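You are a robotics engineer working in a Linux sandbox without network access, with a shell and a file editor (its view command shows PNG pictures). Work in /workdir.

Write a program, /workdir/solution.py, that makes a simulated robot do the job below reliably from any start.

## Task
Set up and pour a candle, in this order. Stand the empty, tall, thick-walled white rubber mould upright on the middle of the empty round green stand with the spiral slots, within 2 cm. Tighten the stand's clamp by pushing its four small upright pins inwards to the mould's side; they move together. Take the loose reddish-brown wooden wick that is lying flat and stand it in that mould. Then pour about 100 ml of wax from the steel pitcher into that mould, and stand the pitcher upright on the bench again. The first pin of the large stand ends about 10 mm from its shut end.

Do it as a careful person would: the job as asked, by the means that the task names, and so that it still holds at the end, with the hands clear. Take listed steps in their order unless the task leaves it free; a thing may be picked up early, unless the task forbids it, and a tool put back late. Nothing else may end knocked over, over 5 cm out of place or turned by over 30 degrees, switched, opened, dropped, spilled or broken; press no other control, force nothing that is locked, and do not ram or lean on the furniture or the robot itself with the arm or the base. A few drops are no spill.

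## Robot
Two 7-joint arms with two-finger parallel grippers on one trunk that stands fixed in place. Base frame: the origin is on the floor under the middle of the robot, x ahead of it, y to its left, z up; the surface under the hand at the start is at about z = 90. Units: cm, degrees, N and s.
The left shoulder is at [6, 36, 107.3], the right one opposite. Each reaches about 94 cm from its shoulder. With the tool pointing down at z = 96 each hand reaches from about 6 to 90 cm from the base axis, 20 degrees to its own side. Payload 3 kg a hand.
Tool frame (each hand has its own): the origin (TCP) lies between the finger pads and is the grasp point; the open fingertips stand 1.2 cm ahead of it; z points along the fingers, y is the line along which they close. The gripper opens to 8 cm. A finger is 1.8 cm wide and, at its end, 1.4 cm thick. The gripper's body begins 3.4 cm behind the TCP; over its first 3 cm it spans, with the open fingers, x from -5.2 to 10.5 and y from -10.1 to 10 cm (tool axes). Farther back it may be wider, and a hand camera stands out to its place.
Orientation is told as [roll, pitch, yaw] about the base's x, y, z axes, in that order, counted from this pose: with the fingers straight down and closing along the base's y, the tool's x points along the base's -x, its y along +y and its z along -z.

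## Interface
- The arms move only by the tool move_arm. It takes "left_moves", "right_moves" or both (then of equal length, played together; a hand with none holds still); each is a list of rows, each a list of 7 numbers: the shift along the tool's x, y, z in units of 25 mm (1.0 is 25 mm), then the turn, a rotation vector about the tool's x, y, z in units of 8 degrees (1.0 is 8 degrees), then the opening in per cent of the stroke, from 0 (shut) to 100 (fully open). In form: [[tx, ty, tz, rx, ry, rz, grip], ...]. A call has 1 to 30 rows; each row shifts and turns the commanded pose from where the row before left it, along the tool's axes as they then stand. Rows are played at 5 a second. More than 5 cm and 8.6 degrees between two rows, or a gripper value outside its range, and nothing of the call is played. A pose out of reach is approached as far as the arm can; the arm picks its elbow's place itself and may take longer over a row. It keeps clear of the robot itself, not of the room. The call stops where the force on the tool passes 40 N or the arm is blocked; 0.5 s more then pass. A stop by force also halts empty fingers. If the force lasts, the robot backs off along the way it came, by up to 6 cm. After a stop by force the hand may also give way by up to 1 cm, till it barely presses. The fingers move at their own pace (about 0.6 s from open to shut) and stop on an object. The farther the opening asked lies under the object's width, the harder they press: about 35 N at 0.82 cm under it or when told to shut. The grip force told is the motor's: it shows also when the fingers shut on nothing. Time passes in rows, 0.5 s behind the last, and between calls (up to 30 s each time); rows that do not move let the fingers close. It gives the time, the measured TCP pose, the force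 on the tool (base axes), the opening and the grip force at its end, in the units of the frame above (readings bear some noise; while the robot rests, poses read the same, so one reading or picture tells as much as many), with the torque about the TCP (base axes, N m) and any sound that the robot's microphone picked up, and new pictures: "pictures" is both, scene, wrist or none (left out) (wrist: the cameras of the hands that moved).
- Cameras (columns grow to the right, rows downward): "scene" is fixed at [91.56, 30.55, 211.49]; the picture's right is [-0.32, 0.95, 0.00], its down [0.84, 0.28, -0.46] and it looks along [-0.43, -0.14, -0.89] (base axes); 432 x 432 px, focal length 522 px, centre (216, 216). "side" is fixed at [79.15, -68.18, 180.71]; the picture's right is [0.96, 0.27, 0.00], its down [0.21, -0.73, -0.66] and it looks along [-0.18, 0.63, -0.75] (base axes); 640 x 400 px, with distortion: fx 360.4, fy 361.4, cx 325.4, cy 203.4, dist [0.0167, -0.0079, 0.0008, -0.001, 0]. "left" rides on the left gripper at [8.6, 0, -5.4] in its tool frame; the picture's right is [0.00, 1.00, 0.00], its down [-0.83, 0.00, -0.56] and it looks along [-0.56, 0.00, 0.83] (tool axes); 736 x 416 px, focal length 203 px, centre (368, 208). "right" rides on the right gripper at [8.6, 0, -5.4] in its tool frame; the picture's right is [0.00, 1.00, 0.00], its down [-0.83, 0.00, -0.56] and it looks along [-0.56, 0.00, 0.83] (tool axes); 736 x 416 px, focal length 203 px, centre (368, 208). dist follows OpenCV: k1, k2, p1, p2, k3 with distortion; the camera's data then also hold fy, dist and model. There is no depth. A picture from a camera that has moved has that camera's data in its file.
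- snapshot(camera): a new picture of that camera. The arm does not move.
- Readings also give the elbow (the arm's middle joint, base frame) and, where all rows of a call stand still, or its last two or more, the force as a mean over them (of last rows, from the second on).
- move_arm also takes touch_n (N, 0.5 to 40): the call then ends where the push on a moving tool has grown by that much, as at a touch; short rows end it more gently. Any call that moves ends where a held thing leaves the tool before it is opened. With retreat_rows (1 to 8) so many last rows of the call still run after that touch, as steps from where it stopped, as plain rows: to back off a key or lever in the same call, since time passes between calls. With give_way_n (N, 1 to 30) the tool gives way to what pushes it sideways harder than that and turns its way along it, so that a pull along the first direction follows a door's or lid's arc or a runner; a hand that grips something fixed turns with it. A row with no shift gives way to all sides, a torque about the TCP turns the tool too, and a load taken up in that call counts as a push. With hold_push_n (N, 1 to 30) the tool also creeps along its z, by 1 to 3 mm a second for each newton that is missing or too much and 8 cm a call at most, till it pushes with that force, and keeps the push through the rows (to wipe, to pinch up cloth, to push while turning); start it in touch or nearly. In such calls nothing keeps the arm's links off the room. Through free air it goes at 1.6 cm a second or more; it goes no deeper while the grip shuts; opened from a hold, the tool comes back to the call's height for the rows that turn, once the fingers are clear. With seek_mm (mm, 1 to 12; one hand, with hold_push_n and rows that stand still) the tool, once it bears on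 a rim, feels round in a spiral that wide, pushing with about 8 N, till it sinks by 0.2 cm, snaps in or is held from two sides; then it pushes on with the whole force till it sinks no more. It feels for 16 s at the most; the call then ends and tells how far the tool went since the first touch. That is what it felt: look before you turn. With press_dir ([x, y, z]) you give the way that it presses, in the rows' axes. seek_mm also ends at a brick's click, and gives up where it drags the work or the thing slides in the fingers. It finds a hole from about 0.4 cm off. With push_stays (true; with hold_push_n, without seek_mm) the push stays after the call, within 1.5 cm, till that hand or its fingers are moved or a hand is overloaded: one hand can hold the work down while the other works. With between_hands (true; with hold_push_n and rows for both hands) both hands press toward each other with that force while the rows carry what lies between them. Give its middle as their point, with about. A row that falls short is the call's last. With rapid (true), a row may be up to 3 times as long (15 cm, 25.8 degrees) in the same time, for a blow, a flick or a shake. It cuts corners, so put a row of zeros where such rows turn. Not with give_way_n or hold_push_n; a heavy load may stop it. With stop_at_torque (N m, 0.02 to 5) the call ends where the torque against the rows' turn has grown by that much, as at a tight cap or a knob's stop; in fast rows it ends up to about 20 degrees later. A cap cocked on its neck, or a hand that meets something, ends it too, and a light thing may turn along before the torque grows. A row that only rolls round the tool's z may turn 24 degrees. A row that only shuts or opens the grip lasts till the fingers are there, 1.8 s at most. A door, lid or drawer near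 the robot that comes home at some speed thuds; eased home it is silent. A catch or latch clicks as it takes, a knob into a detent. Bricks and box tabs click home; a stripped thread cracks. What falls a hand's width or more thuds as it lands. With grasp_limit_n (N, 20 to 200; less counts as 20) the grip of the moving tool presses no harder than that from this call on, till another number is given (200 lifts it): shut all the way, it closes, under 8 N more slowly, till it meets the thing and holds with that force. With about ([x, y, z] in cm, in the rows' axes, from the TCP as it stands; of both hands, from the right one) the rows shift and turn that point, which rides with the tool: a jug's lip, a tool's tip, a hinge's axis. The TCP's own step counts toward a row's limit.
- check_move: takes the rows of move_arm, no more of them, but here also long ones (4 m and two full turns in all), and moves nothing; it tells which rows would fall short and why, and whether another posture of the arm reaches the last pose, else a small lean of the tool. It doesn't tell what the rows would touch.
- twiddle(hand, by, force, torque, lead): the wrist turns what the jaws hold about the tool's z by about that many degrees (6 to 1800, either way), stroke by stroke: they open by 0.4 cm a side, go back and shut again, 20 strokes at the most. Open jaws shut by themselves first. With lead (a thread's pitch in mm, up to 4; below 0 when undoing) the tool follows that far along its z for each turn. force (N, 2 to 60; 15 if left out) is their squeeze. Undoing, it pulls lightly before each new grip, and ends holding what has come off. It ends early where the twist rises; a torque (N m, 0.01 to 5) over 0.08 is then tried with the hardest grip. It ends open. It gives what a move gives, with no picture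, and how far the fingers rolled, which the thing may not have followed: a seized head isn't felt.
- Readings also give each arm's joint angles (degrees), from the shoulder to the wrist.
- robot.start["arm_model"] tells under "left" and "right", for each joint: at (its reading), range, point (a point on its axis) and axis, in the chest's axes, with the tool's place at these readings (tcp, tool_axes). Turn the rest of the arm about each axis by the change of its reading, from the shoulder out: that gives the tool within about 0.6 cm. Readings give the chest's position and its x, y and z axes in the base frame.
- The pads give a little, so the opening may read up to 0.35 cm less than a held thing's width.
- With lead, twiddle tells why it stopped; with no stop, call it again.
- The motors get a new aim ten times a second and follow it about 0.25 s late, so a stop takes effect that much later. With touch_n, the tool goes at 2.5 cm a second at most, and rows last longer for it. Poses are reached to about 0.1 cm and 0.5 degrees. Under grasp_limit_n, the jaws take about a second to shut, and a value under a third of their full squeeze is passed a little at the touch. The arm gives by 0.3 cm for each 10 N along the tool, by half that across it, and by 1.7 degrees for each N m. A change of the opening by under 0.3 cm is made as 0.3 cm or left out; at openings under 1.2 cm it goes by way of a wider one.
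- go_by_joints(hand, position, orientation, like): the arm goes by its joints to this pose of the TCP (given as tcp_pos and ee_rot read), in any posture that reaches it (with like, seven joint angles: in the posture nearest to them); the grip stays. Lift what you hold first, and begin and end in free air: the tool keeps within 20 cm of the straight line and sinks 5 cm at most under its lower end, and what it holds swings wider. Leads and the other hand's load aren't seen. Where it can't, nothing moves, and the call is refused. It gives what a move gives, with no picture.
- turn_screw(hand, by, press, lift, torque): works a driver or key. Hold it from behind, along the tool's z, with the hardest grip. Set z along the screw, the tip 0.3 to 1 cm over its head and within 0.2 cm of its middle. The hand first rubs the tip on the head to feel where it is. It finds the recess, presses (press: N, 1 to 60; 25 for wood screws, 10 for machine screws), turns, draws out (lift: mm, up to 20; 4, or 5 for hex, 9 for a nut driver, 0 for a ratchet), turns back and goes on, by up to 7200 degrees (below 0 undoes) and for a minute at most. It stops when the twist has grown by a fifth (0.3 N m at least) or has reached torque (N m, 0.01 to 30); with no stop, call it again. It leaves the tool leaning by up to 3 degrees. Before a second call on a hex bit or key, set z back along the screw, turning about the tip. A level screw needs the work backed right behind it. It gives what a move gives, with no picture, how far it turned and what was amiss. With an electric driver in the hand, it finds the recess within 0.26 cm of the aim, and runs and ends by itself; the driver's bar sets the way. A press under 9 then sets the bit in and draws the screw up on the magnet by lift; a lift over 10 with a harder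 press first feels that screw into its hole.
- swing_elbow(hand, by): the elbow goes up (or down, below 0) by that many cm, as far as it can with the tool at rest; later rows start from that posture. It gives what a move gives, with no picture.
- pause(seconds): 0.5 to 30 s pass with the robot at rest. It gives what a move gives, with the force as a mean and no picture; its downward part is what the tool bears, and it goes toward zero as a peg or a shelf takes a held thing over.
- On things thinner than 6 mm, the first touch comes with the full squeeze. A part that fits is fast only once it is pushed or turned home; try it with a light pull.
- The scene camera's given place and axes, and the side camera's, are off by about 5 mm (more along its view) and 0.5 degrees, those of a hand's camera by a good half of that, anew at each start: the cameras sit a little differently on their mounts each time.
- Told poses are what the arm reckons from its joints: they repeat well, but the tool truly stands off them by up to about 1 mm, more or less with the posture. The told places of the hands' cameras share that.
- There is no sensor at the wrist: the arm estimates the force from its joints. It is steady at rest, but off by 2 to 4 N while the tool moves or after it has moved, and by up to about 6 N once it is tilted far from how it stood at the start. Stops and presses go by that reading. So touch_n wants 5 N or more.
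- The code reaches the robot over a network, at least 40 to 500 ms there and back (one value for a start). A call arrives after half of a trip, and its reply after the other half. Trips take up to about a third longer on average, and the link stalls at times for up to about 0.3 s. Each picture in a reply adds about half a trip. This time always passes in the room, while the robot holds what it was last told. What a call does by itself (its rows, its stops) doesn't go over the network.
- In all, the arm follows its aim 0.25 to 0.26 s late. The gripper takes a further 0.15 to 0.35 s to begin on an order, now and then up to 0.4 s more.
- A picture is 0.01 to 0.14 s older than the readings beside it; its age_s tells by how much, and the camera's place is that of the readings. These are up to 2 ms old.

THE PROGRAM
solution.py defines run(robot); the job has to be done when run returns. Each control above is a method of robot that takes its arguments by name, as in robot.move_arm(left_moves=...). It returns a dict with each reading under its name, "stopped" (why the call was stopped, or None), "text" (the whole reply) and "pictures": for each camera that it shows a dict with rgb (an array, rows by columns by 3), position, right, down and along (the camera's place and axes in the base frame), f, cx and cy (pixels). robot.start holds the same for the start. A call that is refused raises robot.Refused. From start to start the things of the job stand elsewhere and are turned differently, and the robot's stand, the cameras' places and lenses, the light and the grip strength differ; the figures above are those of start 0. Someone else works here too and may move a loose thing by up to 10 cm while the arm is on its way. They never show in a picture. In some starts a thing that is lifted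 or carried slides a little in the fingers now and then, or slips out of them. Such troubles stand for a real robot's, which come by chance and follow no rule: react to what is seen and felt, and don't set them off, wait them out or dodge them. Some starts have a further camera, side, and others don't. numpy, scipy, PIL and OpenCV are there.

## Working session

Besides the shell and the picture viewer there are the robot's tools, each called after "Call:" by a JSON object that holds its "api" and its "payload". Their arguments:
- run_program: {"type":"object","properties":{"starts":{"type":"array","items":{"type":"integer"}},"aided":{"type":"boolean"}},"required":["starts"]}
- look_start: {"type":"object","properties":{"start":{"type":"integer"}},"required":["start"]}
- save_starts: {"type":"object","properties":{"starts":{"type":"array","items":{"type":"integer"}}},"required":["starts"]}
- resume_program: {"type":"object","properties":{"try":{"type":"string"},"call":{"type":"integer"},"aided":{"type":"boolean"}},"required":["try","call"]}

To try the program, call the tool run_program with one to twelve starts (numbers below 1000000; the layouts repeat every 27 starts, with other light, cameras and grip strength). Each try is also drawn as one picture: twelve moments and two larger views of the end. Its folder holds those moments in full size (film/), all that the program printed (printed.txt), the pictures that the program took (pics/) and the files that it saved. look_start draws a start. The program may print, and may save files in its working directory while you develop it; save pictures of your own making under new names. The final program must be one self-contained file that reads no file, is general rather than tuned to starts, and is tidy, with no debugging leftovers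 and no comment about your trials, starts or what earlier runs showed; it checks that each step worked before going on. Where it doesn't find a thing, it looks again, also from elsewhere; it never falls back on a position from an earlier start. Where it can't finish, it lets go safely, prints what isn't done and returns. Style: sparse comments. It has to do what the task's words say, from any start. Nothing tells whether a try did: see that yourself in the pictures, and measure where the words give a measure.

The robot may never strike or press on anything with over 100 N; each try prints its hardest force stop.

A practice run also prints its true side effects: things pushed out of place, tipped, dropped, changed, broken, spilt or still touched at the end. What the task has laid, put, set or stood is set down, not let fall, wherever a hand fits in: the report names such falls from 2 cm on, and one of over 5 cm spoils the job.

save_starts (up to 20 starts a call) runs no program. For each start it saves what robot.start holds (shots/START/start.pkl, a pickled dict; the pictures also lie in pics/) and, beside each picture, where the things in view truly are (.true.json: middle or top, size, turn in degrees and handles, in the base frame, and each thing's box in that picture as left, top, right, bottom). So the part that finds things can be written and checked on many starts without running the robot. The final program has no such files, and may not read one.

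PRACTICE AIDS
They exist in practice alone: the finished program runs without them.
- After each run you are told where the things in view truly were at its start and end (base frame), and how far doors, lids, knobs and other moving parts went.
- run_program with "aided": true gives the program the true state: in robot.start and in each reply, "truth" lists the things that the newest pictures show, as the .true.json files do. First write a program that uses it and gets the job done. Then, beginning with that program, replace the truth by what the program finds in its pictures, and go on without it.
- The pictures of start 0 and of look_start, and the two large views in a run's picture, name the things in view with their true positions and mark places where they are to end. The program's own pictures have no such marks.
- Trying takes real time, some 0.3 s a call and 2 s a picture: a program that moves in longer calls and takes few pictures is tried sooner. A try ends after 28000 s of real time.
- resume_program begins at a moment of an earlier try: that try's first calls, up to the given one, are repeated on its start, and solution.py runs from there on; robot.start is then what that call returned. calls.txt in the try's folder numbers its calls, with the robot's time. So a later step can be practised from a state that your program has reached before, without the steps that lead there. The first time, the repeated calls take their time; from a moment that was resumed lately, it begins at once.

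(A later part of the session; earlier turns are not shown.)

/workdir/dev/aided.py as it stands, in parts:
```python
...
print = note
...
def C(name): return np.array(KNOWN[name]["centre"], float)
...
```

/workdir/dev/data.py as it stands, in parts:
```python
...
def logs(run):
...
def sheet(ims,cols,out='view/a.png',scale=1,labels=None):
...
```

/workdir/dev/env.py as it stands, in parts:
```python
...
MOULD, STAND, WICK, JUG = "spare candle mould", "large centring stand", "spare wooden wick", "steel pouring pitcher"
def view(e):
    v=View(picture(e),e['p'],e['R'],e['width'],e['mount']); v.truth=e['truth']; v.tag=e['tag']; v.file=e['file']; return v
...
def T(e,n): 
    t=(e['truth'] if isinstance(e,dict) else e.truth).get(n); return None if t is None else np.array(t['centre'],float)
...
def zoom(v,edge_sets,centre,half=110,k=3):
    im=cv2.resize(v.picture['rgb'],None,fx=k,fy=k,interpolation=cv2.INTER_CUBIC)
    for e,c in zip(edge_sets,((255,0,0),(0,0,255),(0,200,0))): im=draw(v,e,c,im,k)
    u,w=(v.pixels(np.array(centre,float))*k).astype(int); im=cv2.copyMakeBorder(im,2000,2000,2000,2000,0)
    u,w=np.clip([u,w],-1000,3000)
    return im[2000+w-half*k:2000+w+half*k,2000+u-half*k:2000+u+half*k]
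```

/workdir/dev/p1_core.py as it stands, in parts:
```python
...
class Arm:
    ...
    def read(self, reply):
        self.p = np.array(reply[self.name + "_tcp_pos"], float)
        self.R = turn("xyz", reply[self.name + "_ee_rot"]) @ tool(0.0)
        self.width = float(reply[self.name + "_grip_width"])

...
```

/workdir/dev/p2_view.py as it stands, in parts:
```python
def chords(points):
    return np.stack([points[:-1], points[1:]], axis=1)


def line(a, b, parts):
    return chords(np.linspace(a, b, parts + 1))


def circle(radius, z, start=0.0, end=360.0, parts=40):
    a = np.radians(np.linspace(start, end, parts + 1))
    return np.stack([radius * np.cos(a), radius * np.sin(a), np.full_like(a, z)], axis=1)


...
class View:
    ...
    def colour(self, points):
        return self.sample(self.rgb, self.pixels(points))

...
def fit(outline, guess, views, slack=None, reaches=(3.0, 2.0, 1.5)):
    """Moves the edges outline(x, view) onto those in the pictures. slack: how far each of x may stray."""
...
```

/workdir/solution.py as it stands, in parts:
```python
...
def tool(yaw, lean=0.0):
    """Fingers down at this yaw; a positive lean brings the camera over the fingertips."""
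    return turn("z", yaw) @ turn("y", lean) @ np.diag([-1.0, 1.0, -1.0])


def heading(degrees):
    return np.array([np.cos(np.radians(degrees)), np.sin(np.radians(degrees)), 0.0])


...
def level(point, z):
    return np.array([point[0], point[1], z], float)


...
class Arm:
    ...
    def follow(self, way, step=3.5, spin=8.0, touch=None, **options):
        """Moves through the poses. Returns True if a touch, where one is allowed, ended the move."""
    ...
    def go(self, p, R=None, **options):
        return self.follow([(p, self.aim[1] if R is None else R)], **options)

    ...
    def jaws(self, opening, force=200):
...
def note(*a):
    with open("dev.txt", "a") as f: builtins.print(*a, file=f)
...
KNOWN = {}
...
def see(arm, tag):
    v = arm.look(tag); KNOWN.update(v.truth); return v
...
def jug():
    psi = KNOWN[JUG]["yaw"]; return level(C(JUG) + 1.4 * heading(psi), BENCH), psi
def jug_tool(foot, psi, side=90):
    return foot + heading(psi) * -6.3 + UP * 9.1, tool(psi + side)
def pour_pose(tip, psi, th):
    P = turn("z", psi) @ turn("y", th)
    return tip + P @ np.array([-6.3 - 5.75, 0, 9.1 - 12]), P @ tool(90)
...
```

View /workdir/view/a.png

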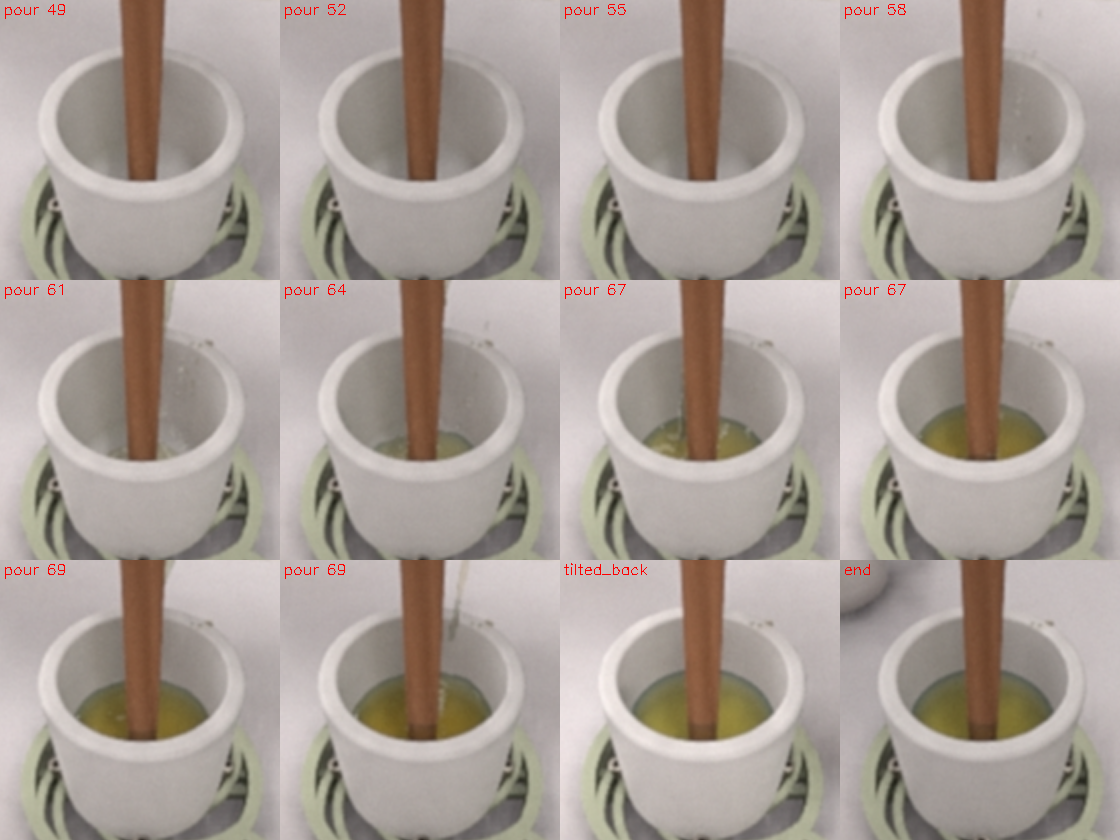

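View /workdir/view/b.png

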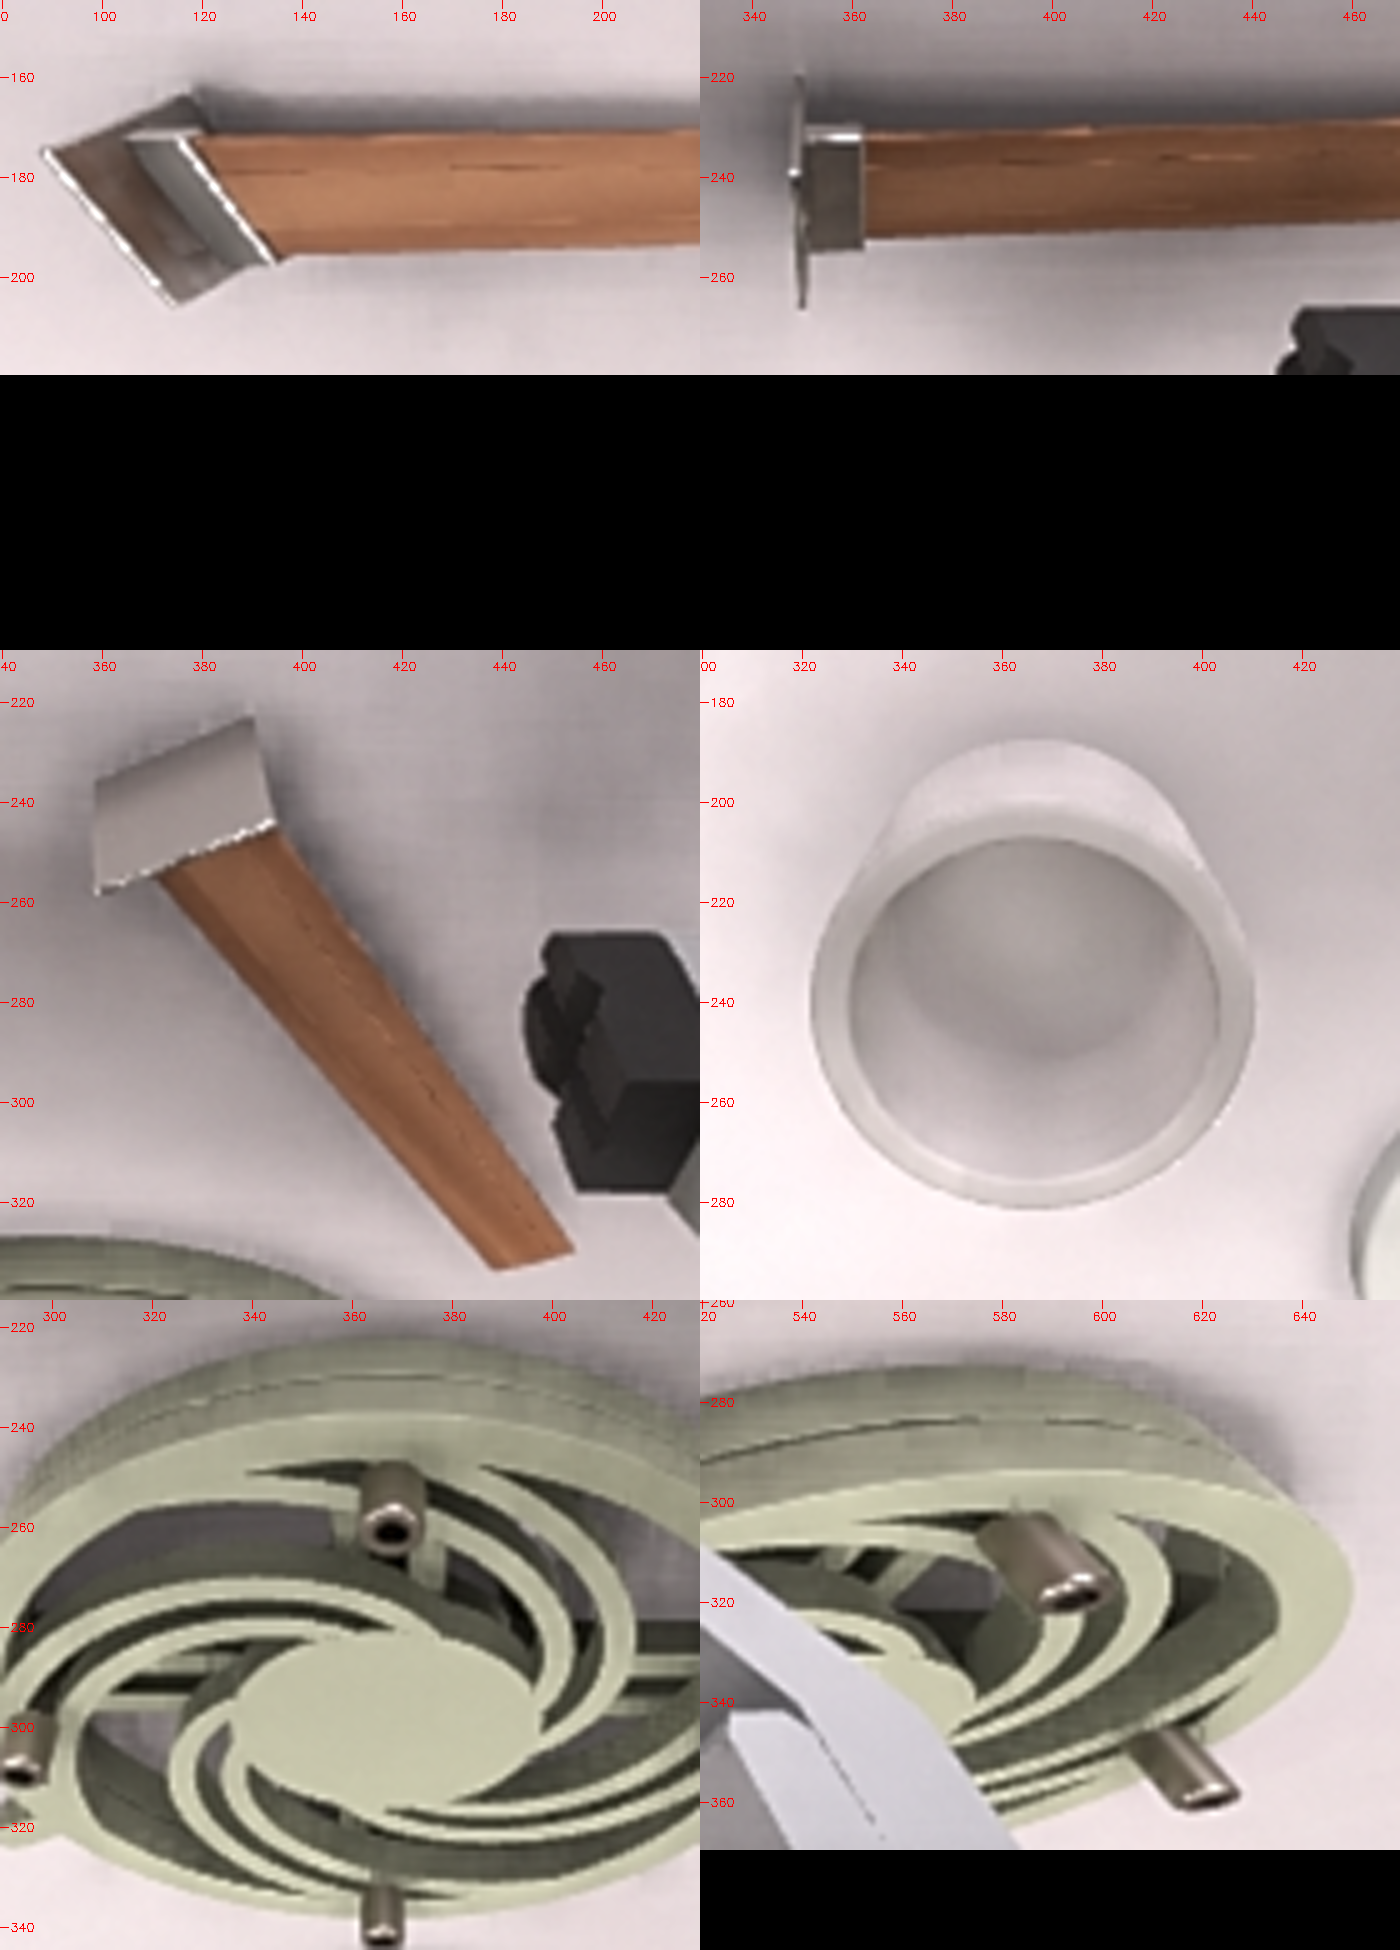

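```bash
cd /workdir; cat >> dev/data.py <<'E'
def plot(x,ys,w=450,h=300,xt=1.0,yt=0.2):
    im=np.full((h,w,3),255,np.uint8); ys=np.array(ys,float); x=np.array(x,float)
    y0,y1=np.nanmin(ys),np.nanmax(ys); X=lambda x:(x-xa)/(xb-xa)*(w-40)+35; Y=lambda y:h-18-(y-y0)/(y1-y0+1e-9)*(h-25)
    xa,xb=x.min(),x.max()
    for t in np.arange(np.ceil(xa/xt)*xt,xb+1e-9,xt): cv2.line(im,(int(X(t)),0),(int(X(t)),h-18),(220,220,220)); cv2.putText(im,f'{t:g}',(int(X(t))-8,h-4),0,0.35,(0,0,0))
    for t in np.arange(np.ceil(y0/yt)*yt,y1,yt): cv2.line(im,(35,int(Y(t))),(w,int(Y(t))),(220,220,220)); cv2.putText(im,f'{t:.2g}',(0,int(Y(t))+3),0,0.35,(0,0,0))
    for i,y in enumerate(ys):
        c=cv2.cvtColor(np.uint8([[[i*150/len(ys),255,210]]]),cv2.COLOR_HSV2RGB)[0,0].tolist(); k=np.isfinite(y)
        cv2.polylines(im,[np.stack([X(x[k]),Y(y[k])],1).astype(np.int32)],False,c,1,cv2.LINE_AA)
    return im
E
python3 - <<'E'
exec(open('/workdir/dev/env.py').read())
L=logs('runs/015_start2')
es=[e for e in L if e['tag'].startswith('pour ') or e['tag'] in('tilted_back','end')]
es=es[-12:]
ims=[];A=[];B=[];C=[]
for e in es:
    v=view(e); m=T(e,MOULD)
    a=np.radians(np.arange(180,0,-0.8)); z=np.arange(99,90.5,-0.04)
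    P=np.stack([m[0]+3.52*np.cos(a)[None]+0*z[:,None],m[1]+3.52*np.sin(a)[None]+0*z[:,None],z[:,None]+0*a[None]],-1)
    c=v.colour(P); im=c.copy()
    for zz in range(91,99): im[int((99-zz)/0.04),:6]=(255,0,0)
    ims.append(im)
    k=(np.abs(np.degrees(a)-90)>20)&(np.abs(np.degrees(a)-90)<36)
    pr=np.median(np.log(c[:,k]+1),axis=1)
    A.append(pr[:,2]-pr[25:50,2].mean()); B.append(pr[:,0]-pr[25:50,0].mean()); C.append(pr[:,1]-pr[:,2])
print(v.at-m)
sheet(ims,6,labels=[e['tag'] for e in es])
a=cv2.imread('view/a.png'); b=np.hstack([plot(z,q) for q in (A,B,C)])[:,:,::-1]
cv2.imwrite('view/a.png',np.vstack([a,b]))
E
```

```text
[ 5.10179530e-05 -1.35250859e+01  1.56545848e+01]
```

View /workdir/view/a.png

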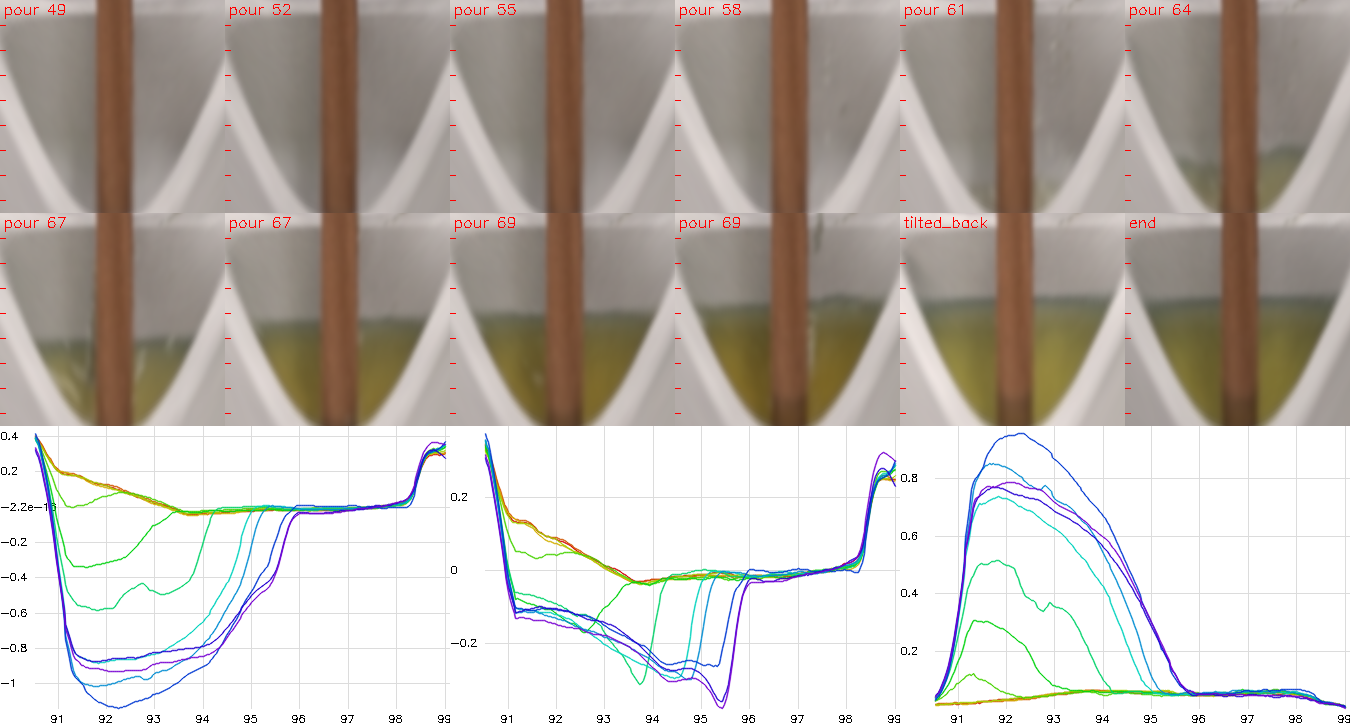

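```bash
cd /workdir; python3 - <<'E'
exec(open('/workdir/dev/env.py').read())
L=logs('runs/015_start2')
ims=[];lab=[]
for e in L:
    if e['arm']=='left' and e['tag'] in('start','survey','jug_hover','jug_near','jug_set','poured'):
        v=view(e); j=T(e,JUG)
        if j is None: continue
        ims.append(zoom(v,[],j+[0,0,4],half=85,k=2)); lab.append(e['tag'])
for e in L:
    if e['tag'] in('mould_hover','mould_low','mould_over','mould_set','wick_over','wick_stood') :
        v=view(e); j=T(e,MOULD)
        if j is None: continue
        ims.append(zoom(v,[],j+[0,0,2],half=85,k=2)); lab.append(e['tag'])
sheet(ims[:16],4,labels=lab)
E
grep -n "" runs/015_start2/calls.txt | sed -n '60,135p' | cut -c1-110
```

```text
60:60 78.6 s snapshot
61:61 80.9 s move_arm
62:62 80.9 s snapshot
63:63 82.1 s move_arm
64:64 83.5 s move_arm
65:65 83.6 s snapshot
66:66 83.7 s snapshot
67:67 87.3 s move_arm
68:68 87.3 s snapshot
69:69 88.6 s move_arm
70:70 88.6 s snapshot
71:71 91.2 s move_arm
72:72 91.2 s snapshot
73:73 93.2 s move_arm
74:74 93.9 s move_arm
75:75 95.3 s move_arm
76:76 95.3 s snapshot
77:77 96.5 s move_arm
78:78 103.3 s move_arm
79:79 106.0 s move_arm
80:80 106.0 s snapshot
81:81 106.2 s snapshot
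82:82 108.7 s move_arm
83:83 108.7 s snapshot
84:84 108.8 s snapshot
85:85 111.0 s move_arm
86:86 111.0 s snapshot
87:87 112.5 s move_arm
88:88 112.5 s snapshot
89:89 113.9 s move_arm
90:90 114.0 s snapshot
91:91 115.2 s move_arm
92:92 115.2 s snapshot
93:93 116.6 s move_arm
94:94 116.7 s snapshot
95:95 117.9 s move_arm
96:96 118.0 s snapshot
97:97 119.4 s move_arm
98:98 119.4 s snapshot
99:99 120.6 s move_arm
100:100 120.7 s snapshot
101:101 122.1 s move_arm
102:102 122.2 s snapshot
103:103 123.6 s move_arm
104:104 123.6 s snapshot
105:105 124.8 s move_arm
106:106 124.9 s snapshot
107:107 126.3 s move_arm
108:108 126.4 s snapshot
109:109 127.8 s move_arm
110:110 127.8 s snapshot
111:111 129.9 s pause
112:112 130.0 s snapshot
113:113 131.2 s move_arm
114:114 131.3 s snapshot
115:115 133.3 s pause
116:116 133.4 s snapshot
117:117 133.5 s snapshot
118:118 136.9 s move_arm
119:119 137.0 s snapshot
120:120 139.7 s move_arm
121:121 145.9 s move_arm
122:122 146.0 s snapshot
123:123 148.4 s move_arm
124:124 149.6 s move_arm
125:125 150.9 s move_arm
126:126 151.0 s snapshot
127:127 151.1 s snapshot
128:128 152.7 s move_arm
```

View /workdir/view/a.png

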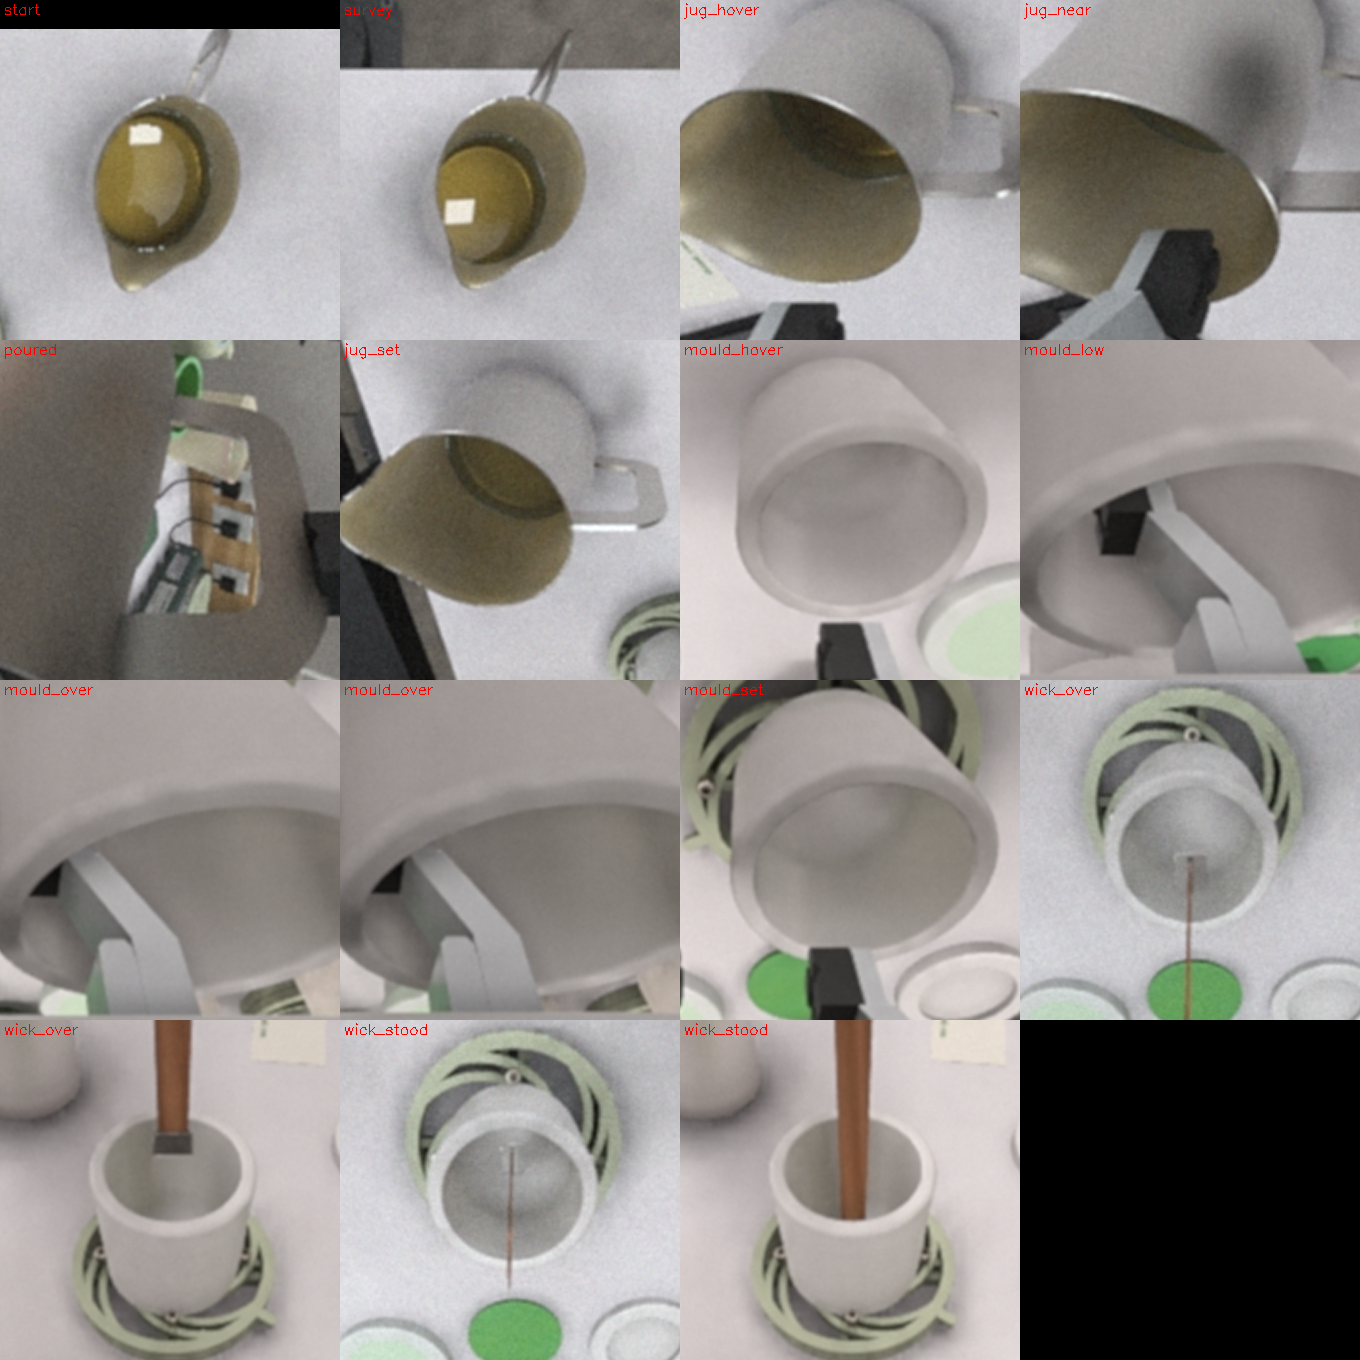

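```bash
cd /workdir; cat > dev/exp.py <<'E'
def run(robot):
    L, R = Arm(robot, "left"), Arm(robot, "right")
    L.grip = 0; R.grip = 0
    L.mount = np.array(LM); R.mount = np.array(RM)
    see(R, "staged"); S = C(MOULD)
    W = (level(S + [0, -13.5, 0], 100.5), tool(-90, 58)); W2 = (level(S + [0, -11.0, 0], 104), tool(-90, 45))
    home = L.aim
    tip = level(S + [1.7, 1.0, 0], 104.0)
    L.follow([pour_pose(tip + [4, 0, 1.5], 180, 12), pour_pose(tip, 180, 28), pour_pose(tip, 180, 50)], step=1, spin=3)
    see(R, "empty")
    for th in (54, 56, 58, 60, 62, 63, 64, 65, 66):
        L.go(*pour_pose(tip, 180, th), spin=1)
        t0 = robot.snapshot(camera="scene")["time"] if False else 0
        for k, d in enumerate((0, 1, 1, 2, 4, 6)):
            if d: robot.pause(seconds=d)
            see(R, f"p {th} {k}")
        note(th, KNOWN[JUG]["tilt"], KNOWN[JUG]["centre"])
    L.go(*pour_pose(tip, 180, 28), step=1, spin=3); robot.pause(seconds=2); see(R, "back")
    L.follow([pour_pose(tip + [4, 0, 1.5], 180, 12), home, jug_tool(level(S + 17 * heading(60), 93.5), 180), jug_tool(level(S + 22 * heading(110), 93.5), 180)], step=1.5, spin=4)
    L.go(level(L.p, 98.2), step=0.5, touch=8); L.jaws(6.8); L.go(level(L.p, 114)); see(L, "jug_set"); see(R, "end")
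    f, psi = jug()
    for d in ((8.6, 0), (13, 0), (4, 0), (8.6, 5), (8.6, -5)):
        L.go(level(f + [*d, 0], 108), tool(0)); see(L, "jug_top")
    L.go(level(f + [0, 12, 0], 118))
    R.go(level(S + [0, -12, 0], 112), tool(-90, 0))
    for d in ((0, 8.6), (0, 13), (0, 4), (4, 8.6), (-4, 8.6)):
        R.go(level(S + [*d, 0], 108)); see(R, "mould_top")
E
python3 - <<'E'
exec(open('/workdir/dev/env.py').read())
L=logs('runs/015_start2')
lm=[e for e in L if e['arm']=='left'][-1]['mount']; rm=[e for e in L if e['arm']=='right'][-1]['mount']
s=''.join(open(f'dev/{f}.py').read() for f in('p1_core','p2_view','log','aided','exp'))+f'\nLM={lm.tolist()}\nRM={rm.tolist()}\n'
open('solution.py','w').write(s)
E
```

```text
(no output)
```

Call:
{"api": "resume_program", "payload": {"try": "015_start2", "call": 80, "aided": true}}

```text
start 2: the program crashed; ended at 315 s after 135 calls; force stops 0; side effects: none; picture: runs/016_start2/film.png
truly, at the start (base frame, cm): spare candle mould middle [62.7, -13.6, 93.5], turned -176.0 degrees; large centring stand top [55.0, 10.0, 91.5], turned -95.0 degrees; spare wooden wick middle [45.0, 2.4, 90.4], turned 0.0 degrees; steel pouring pitcher middle [41.5, 30.2, 96.0], turned -21.0 degrees; bench casting area top [73.5, 10.0, 90.0], turned -90.0 degrees; third pin of the large stand middle [55.0, 15.6, 91.9], slid to -0.5 (shut -0.6, open 1.9); fourth pin of the large stand middle [49.4, 10.0, 91.9], slid to -0.5 (shut -0.6, open 1.9); large stand spiral plate middle [55.0, 9.9, 91.2], turned to -14.0 degrees (shut -14.0, open 51.0); large centring stand middle [55.0, 10.0, 90.4], turned -90.0 degrees; thank-you card middle [65.5, 37.5, 90.0], turned -96.0 degrees; small flat lid mould middle [72.3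, 22.0, 90.5], turned -90.0 degrees; small candle middle [78.8, 29.7, 93.3], turned 10.0 degrees; flat pot lid middle [71.8, 10.5, 90.3], turned -90.0 degrees; vibrating plate middle [72.0, -46.0, 98.9], slid to 0.0 (shut -0.2, open 0.5); flat disc casting middle [75.2, -0.9, 91.2], turned -90.0 degrees; large flat lid mould middle [75.2, -0.9, 90.7], turned -90.0 degrees
truly, at the end (base frame, cm): spare candle mould middle [55.1, 10.3, 95.0], turned -150.0 degrees; large centring stand top [55.0, 10.3, 91.5], turned -69.0 degrees; spare wooden wick middle [55.1, 10.3, 98.4], turned 0.0 degrees; steel pouring pitcher middle [48.9, 31.0, 96.0], turned 178.0 degrees; bench casting area top [73.5, 10.0, 90.0], turned -90.0 degrees; third pin of the large stand middle [55.1, 15.0, 91.9], slid to 0.44 (shut -0.6, open 1.9); fourth pin of the large stand middle [50.3, 10.4, 91.9], slid to 0.44 (shut -0.6, open 1.9); second pin of the large stand middle [59.7, 10.3, 91.9], slid to 0.44 (shut -0.6, open 1.9); large stand spiral plate middle [55.1, 10.3, 91.2], turned to 12.2 degrees (shut -14.0, open 51.0); large centring stand middle [55.0, 10.3, 90.4], turned -90.0 degrees; small flat lid mould middle [72.3, 22.0, 90.5], turned -90.0 degrees; thank-you card middle [65.5, 37.5, 90.0], turned -96.0 degrees; flat pot lid middle [71.8, 10.5, 90.3], turned -90.0 degrees; small candle wick middle [78.6, 29.6, 97.3], turned to 0.0 degrees (shut -85.0, open 68.0); small candle middle [78.8, 29.7, 93.3], turned 10.0 degrees; knobbed disc casting middle [80.6, 13.2, 92.2], turned -66.0 degrees
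truly, parts that move: third pin of the large stand slides from -6 (shut) to 19 (open) mm: -5 at the start, -5 to 4.4 on the way, 4.4 at the end; fourth pin of the large stand slides from -6 (shut) to 19 (open) mm: -5 at the start, -5 to 4.4 on the way, 4.4 at the end; large stand spiral plate turns from -14 (shut) to 51 (open) degrees: -14 at the start, -14 to 12.2 on the way, 12.2 at the end; vibrating plate slides from -2 (shut) to 5 (open) mm: 0 at the start, 0 to 0 on the way, 0 at the end; vibrator switch turns from 0 (shut) to 50 (open) degrees: -0 at the start, -0 to -0 on the way, -0 at the end; large candle wick turns from -85 (shut) to 68 (open) degrees: 0 at the start, 0 to 0 on the way, 0 at the end; first pin of the large stand slides from -6 (shut) to 19 (open) mm: 4.4 at the start, 4.4 to 4.4 on the way, 4.4 at the end; second pin of the large stand slides from -6 (shut) to 19 (open) mm: 4.4 at the start, 4.4 to 4.4 on the way, 4.4 at the end
Traceback (most recent call last):
  File "solution.py", line 564, in run
    R.go(level(S + [*d, 0], 108)); see(R, "mould_top")
    ~~~~^^^^^^^^^^^^^^^^^^^^^^^^^
  File "solution.py", line 131, in go
    return self.follow([(p, self.aim[1] if R is None else R)], **options)
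           ~~~~~~~~~~~^^^^^^^^^^^^^^^^^^^^^^^^^^^^^^^^^^^^^^^^^^^^^^^^^^^
  File "solution.py", line 421, in _f
    return _follow(self, way, *a, **k)
  File "solution.py", line 124, in follow
    raise Trouble(f"the {self.name} arm stopped short ({stopped or 'out of reach'})")
<run_path>.Trouble: the right arm stopped short (out of reach)
```

```bash
cd /workdir; cat runs/016_start2/dev.txt; python3 - <<'E'
exec(open('/workdir/dev/env.py').read())
L=logs('runs/016_start2')
def wall(v,m,r=3.52):
    a=np.radians(np.r_[54:72:2,110:128:2]); z=np.arange(98,90.8,-0.04)
    P=np.stack([m[0]+r*np.cos(a)[None]+0*z[:,None],m[1]+r*np.sin(a)[None]+0*z[:,None],z[:,None]+0*a[None]],-1)
    return z,np.log(v.colour(P)+1)
ref=None; row=[]; ims=[]; lab=[]
for e in L:
    if e['tag']=='empty': ref=wall(view(e),T(e,MOULD))[1]
    if e['tag'].startswith('p ') or e['tag'] in('back','end'):
        v=view(e); z,c=wall(v,T(e,MOULD)); d=np.median(c-ref,axis=1)[:,0]; d-=np.median(d[:30])
        g=d[:-6]-d[6:]; k=g.argmax()
        row.append(f"{z[k+3]:.2f}({g[k]:.2f})")
        if e['tag'][-1] in '5kd': print(e['tag'],*row); row=[]
        if e['tag'][-1] in '15kd': ims.append(zoom(v,[],level(T(e,MOULD),98),half=56,k=2)); lab.append(e['tag'])
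sheet(ims,6,labels=lab)
print([e['tag'] for e in L][-12:])
E
```

```text
54 53 [66.0, 11.3, 106.3]
56 55 [65.8, 11.2, 106.6]
58 57 [65.8, 11.2, 107.0]
60 59 [65.6, 11.2, 107.3]
62 61 [65.5, 11.2, 107.6]
63 61 [65.4, 11.3, 107.7]
64 63 [65.3, 11.3, 107.9]
65 63 [65.4, 11.3, 108.1]
66 64 [65.2, 11.3, 108.2]
p 54 5 92.72(0.01) 97.64(0.01) 96.00(0.01) 94.84(0.01) 94.72(0.01) 92.72(0.01)
p 56 5 94.84(0.01) 97.84(0.01) 93.20(0.01) 92.00(0.01) 97.60(0.01) 94.76(0.01)
p 58 5 91.44(0.01) 95.48(0.01) 94.88(0.01) 91.16(0.01) 91.20(0.03) 91.56(0.03)
p 60 5 91.40(0.04) 92.24(0.09) 92.64(0.09) 92.80(0.13) 93.20(0.16) 93.20(0.17)
p 62 5 93.24(0.18) 93.52(0.19) 93.72(0.17) 93.88(0.18) 93.96(0.19) 94.00(0.20)
p 63 5 94.04(0.20) 94.04(0.19) 94.08(0.20) 94.16(0.19) 94.20(0.21) 94.20(0.20)
p 64 5 94.24(0.20) 94.36(0.18) 94.44(0.21) 94.52(0.20) 94.60(0.20) 94.68(0.21)
p 65 5 94.72(0.20) 94.72(0.21) 94.76(0.21) 94.76(0.21) 94.76(0.20) 94.76(0.20)
p 66 5 94.80(0.21) 94.88(0.20) 94.92(0.20) 95.00(0.21) 95.04(0.21) 95.04(0.21)
back 95.08(0.22)
end 95.04(0.21)
['p 66 3', 'p 66 4', 'p 66 5', 'back', 'jug_set', 'end', 'jug_top', 'jug_top', 'jug_top', 'jug_top', 'jug_top', 'mould_top']
```

View /workdir/view/a.png

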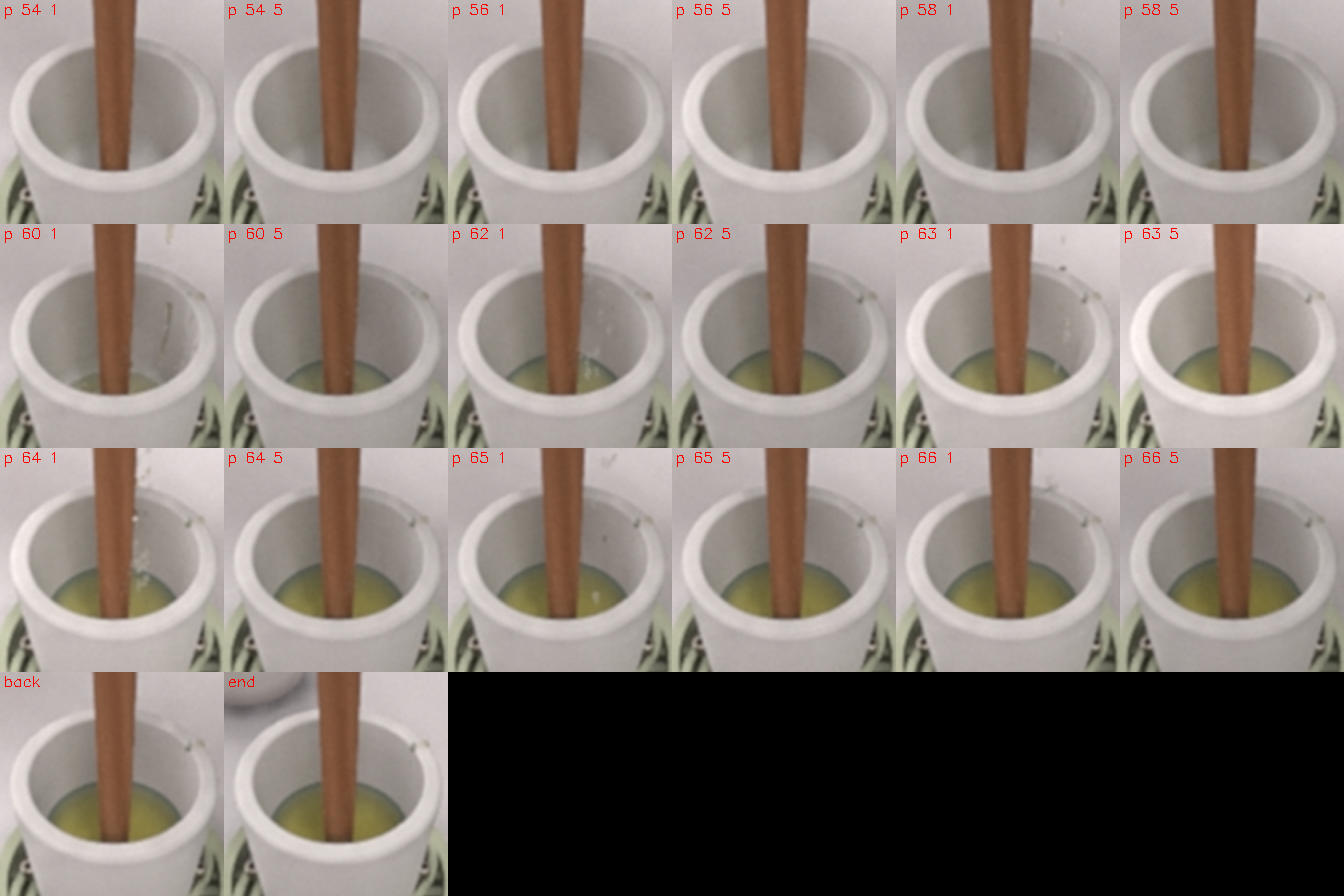

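```bash
cd /workdir; python3 - <<'E'
exec(open('/workdir/dev/env.py').read())
def prof(e):
    v=view(e); t=e['truth'][JUG]; f=level(np.array(t['centre'])+1.4*heading(t['yaw']),90)
    a=np.radians(np.arange(0,360,1.5)); z=np.arange(12.5,-1,-0.05); r=4.62-0.04*z
    P=np.stack([f[0]+r[:,None]*np.cos(a),f[1]+r[:,None]*np.sin(a),90+z[:,None]+0*a],-1)
    im=v.colour(P)*1.6
    for zz in range(0,13): im[int((12.5-zz)/0.05),::8]=(255,0,0)
    return im, zoom(v,[],f+[0,0,8],half=67,k=2)
es=[e for e in logs('runs/015_start2') if e['arm']=='left' and e['tag'] in('start','survey','jug_hover')][:3]+[e for e in logs('runs/016_start2') if e['tag'] in('jug_top',)][:2]
o=[prof(e) for e in es]
sheet([a for a,b in o]+[b for a,b in o],5)
E
```

```text
(no output)
```

View /workdir/view/a.png

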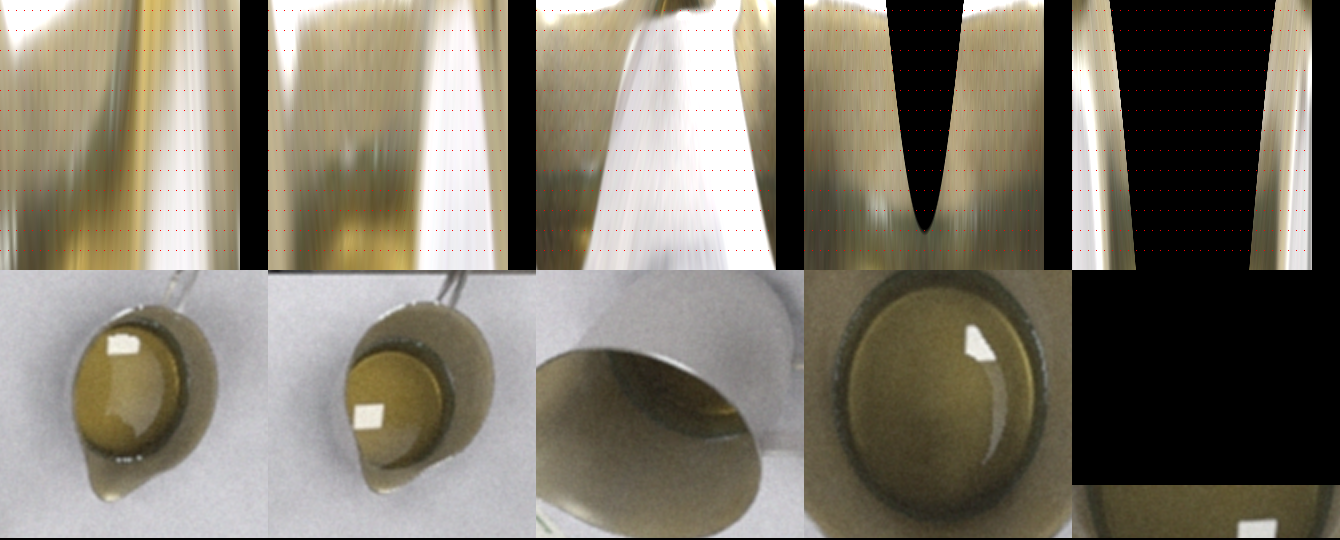

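```bash
cd /workdir; python3 - <<'E'
exec(open('/workdir/dev/env.py').read())
A=[e for e in logs('runs/015_start2') if e['arm']=='left' and e['tag'] in('start','survey','jug_hover')][:3]
B=[e for e in logs('runs/016_start2') if e['tag'] in('jug_top','jug_set')]
ims=[]
for es,z0 in((A,3.8),(B,2.1)):
    t=es[0]['truth'][JUG]; f=level(np.array(t['centre'])+1.4*heading(t['yaw']),90)
    vs=[view(e) for e in es]
    def out(x,v):
        pts=circle(x[3],x[2])+[x[0],x[1],90]; E=chords(pts); mid=E.mean(1)
        q=mid+(v.at-mid)*((102-mid[:,2:])/(v.at[2]-mid[:,2:])); k=np.hypot(*(q-f).T[:2])<3.9
        return E,k
    ks={id(v):out([f[0],f[1],z0,4.45],v)[1] for v in vs}
    vs=[v for v in vs if ks[id(v)].any()]
    x=fit(lambda x,v: out(x,v)[0][ks[id(v)]],[f[0],f[1],z0,4.45],vs,slack=[.1,.1,1,.5],reaches=(2.5,2,1.5,1.5))
    print(np.round(x-[f[0],f[1],0,0],2))
    for v in vs[:4]: ims.append(zoom(v,[out(x,v)[0][ks[id(v)]][::2]],f+[0,0,z0],half=55,k=3))
sheet(ims,4)
E
```

```text
[-0.2   0.04  4.22  4.33]
[ 0.19 -0.01  2.39  4.57]
```

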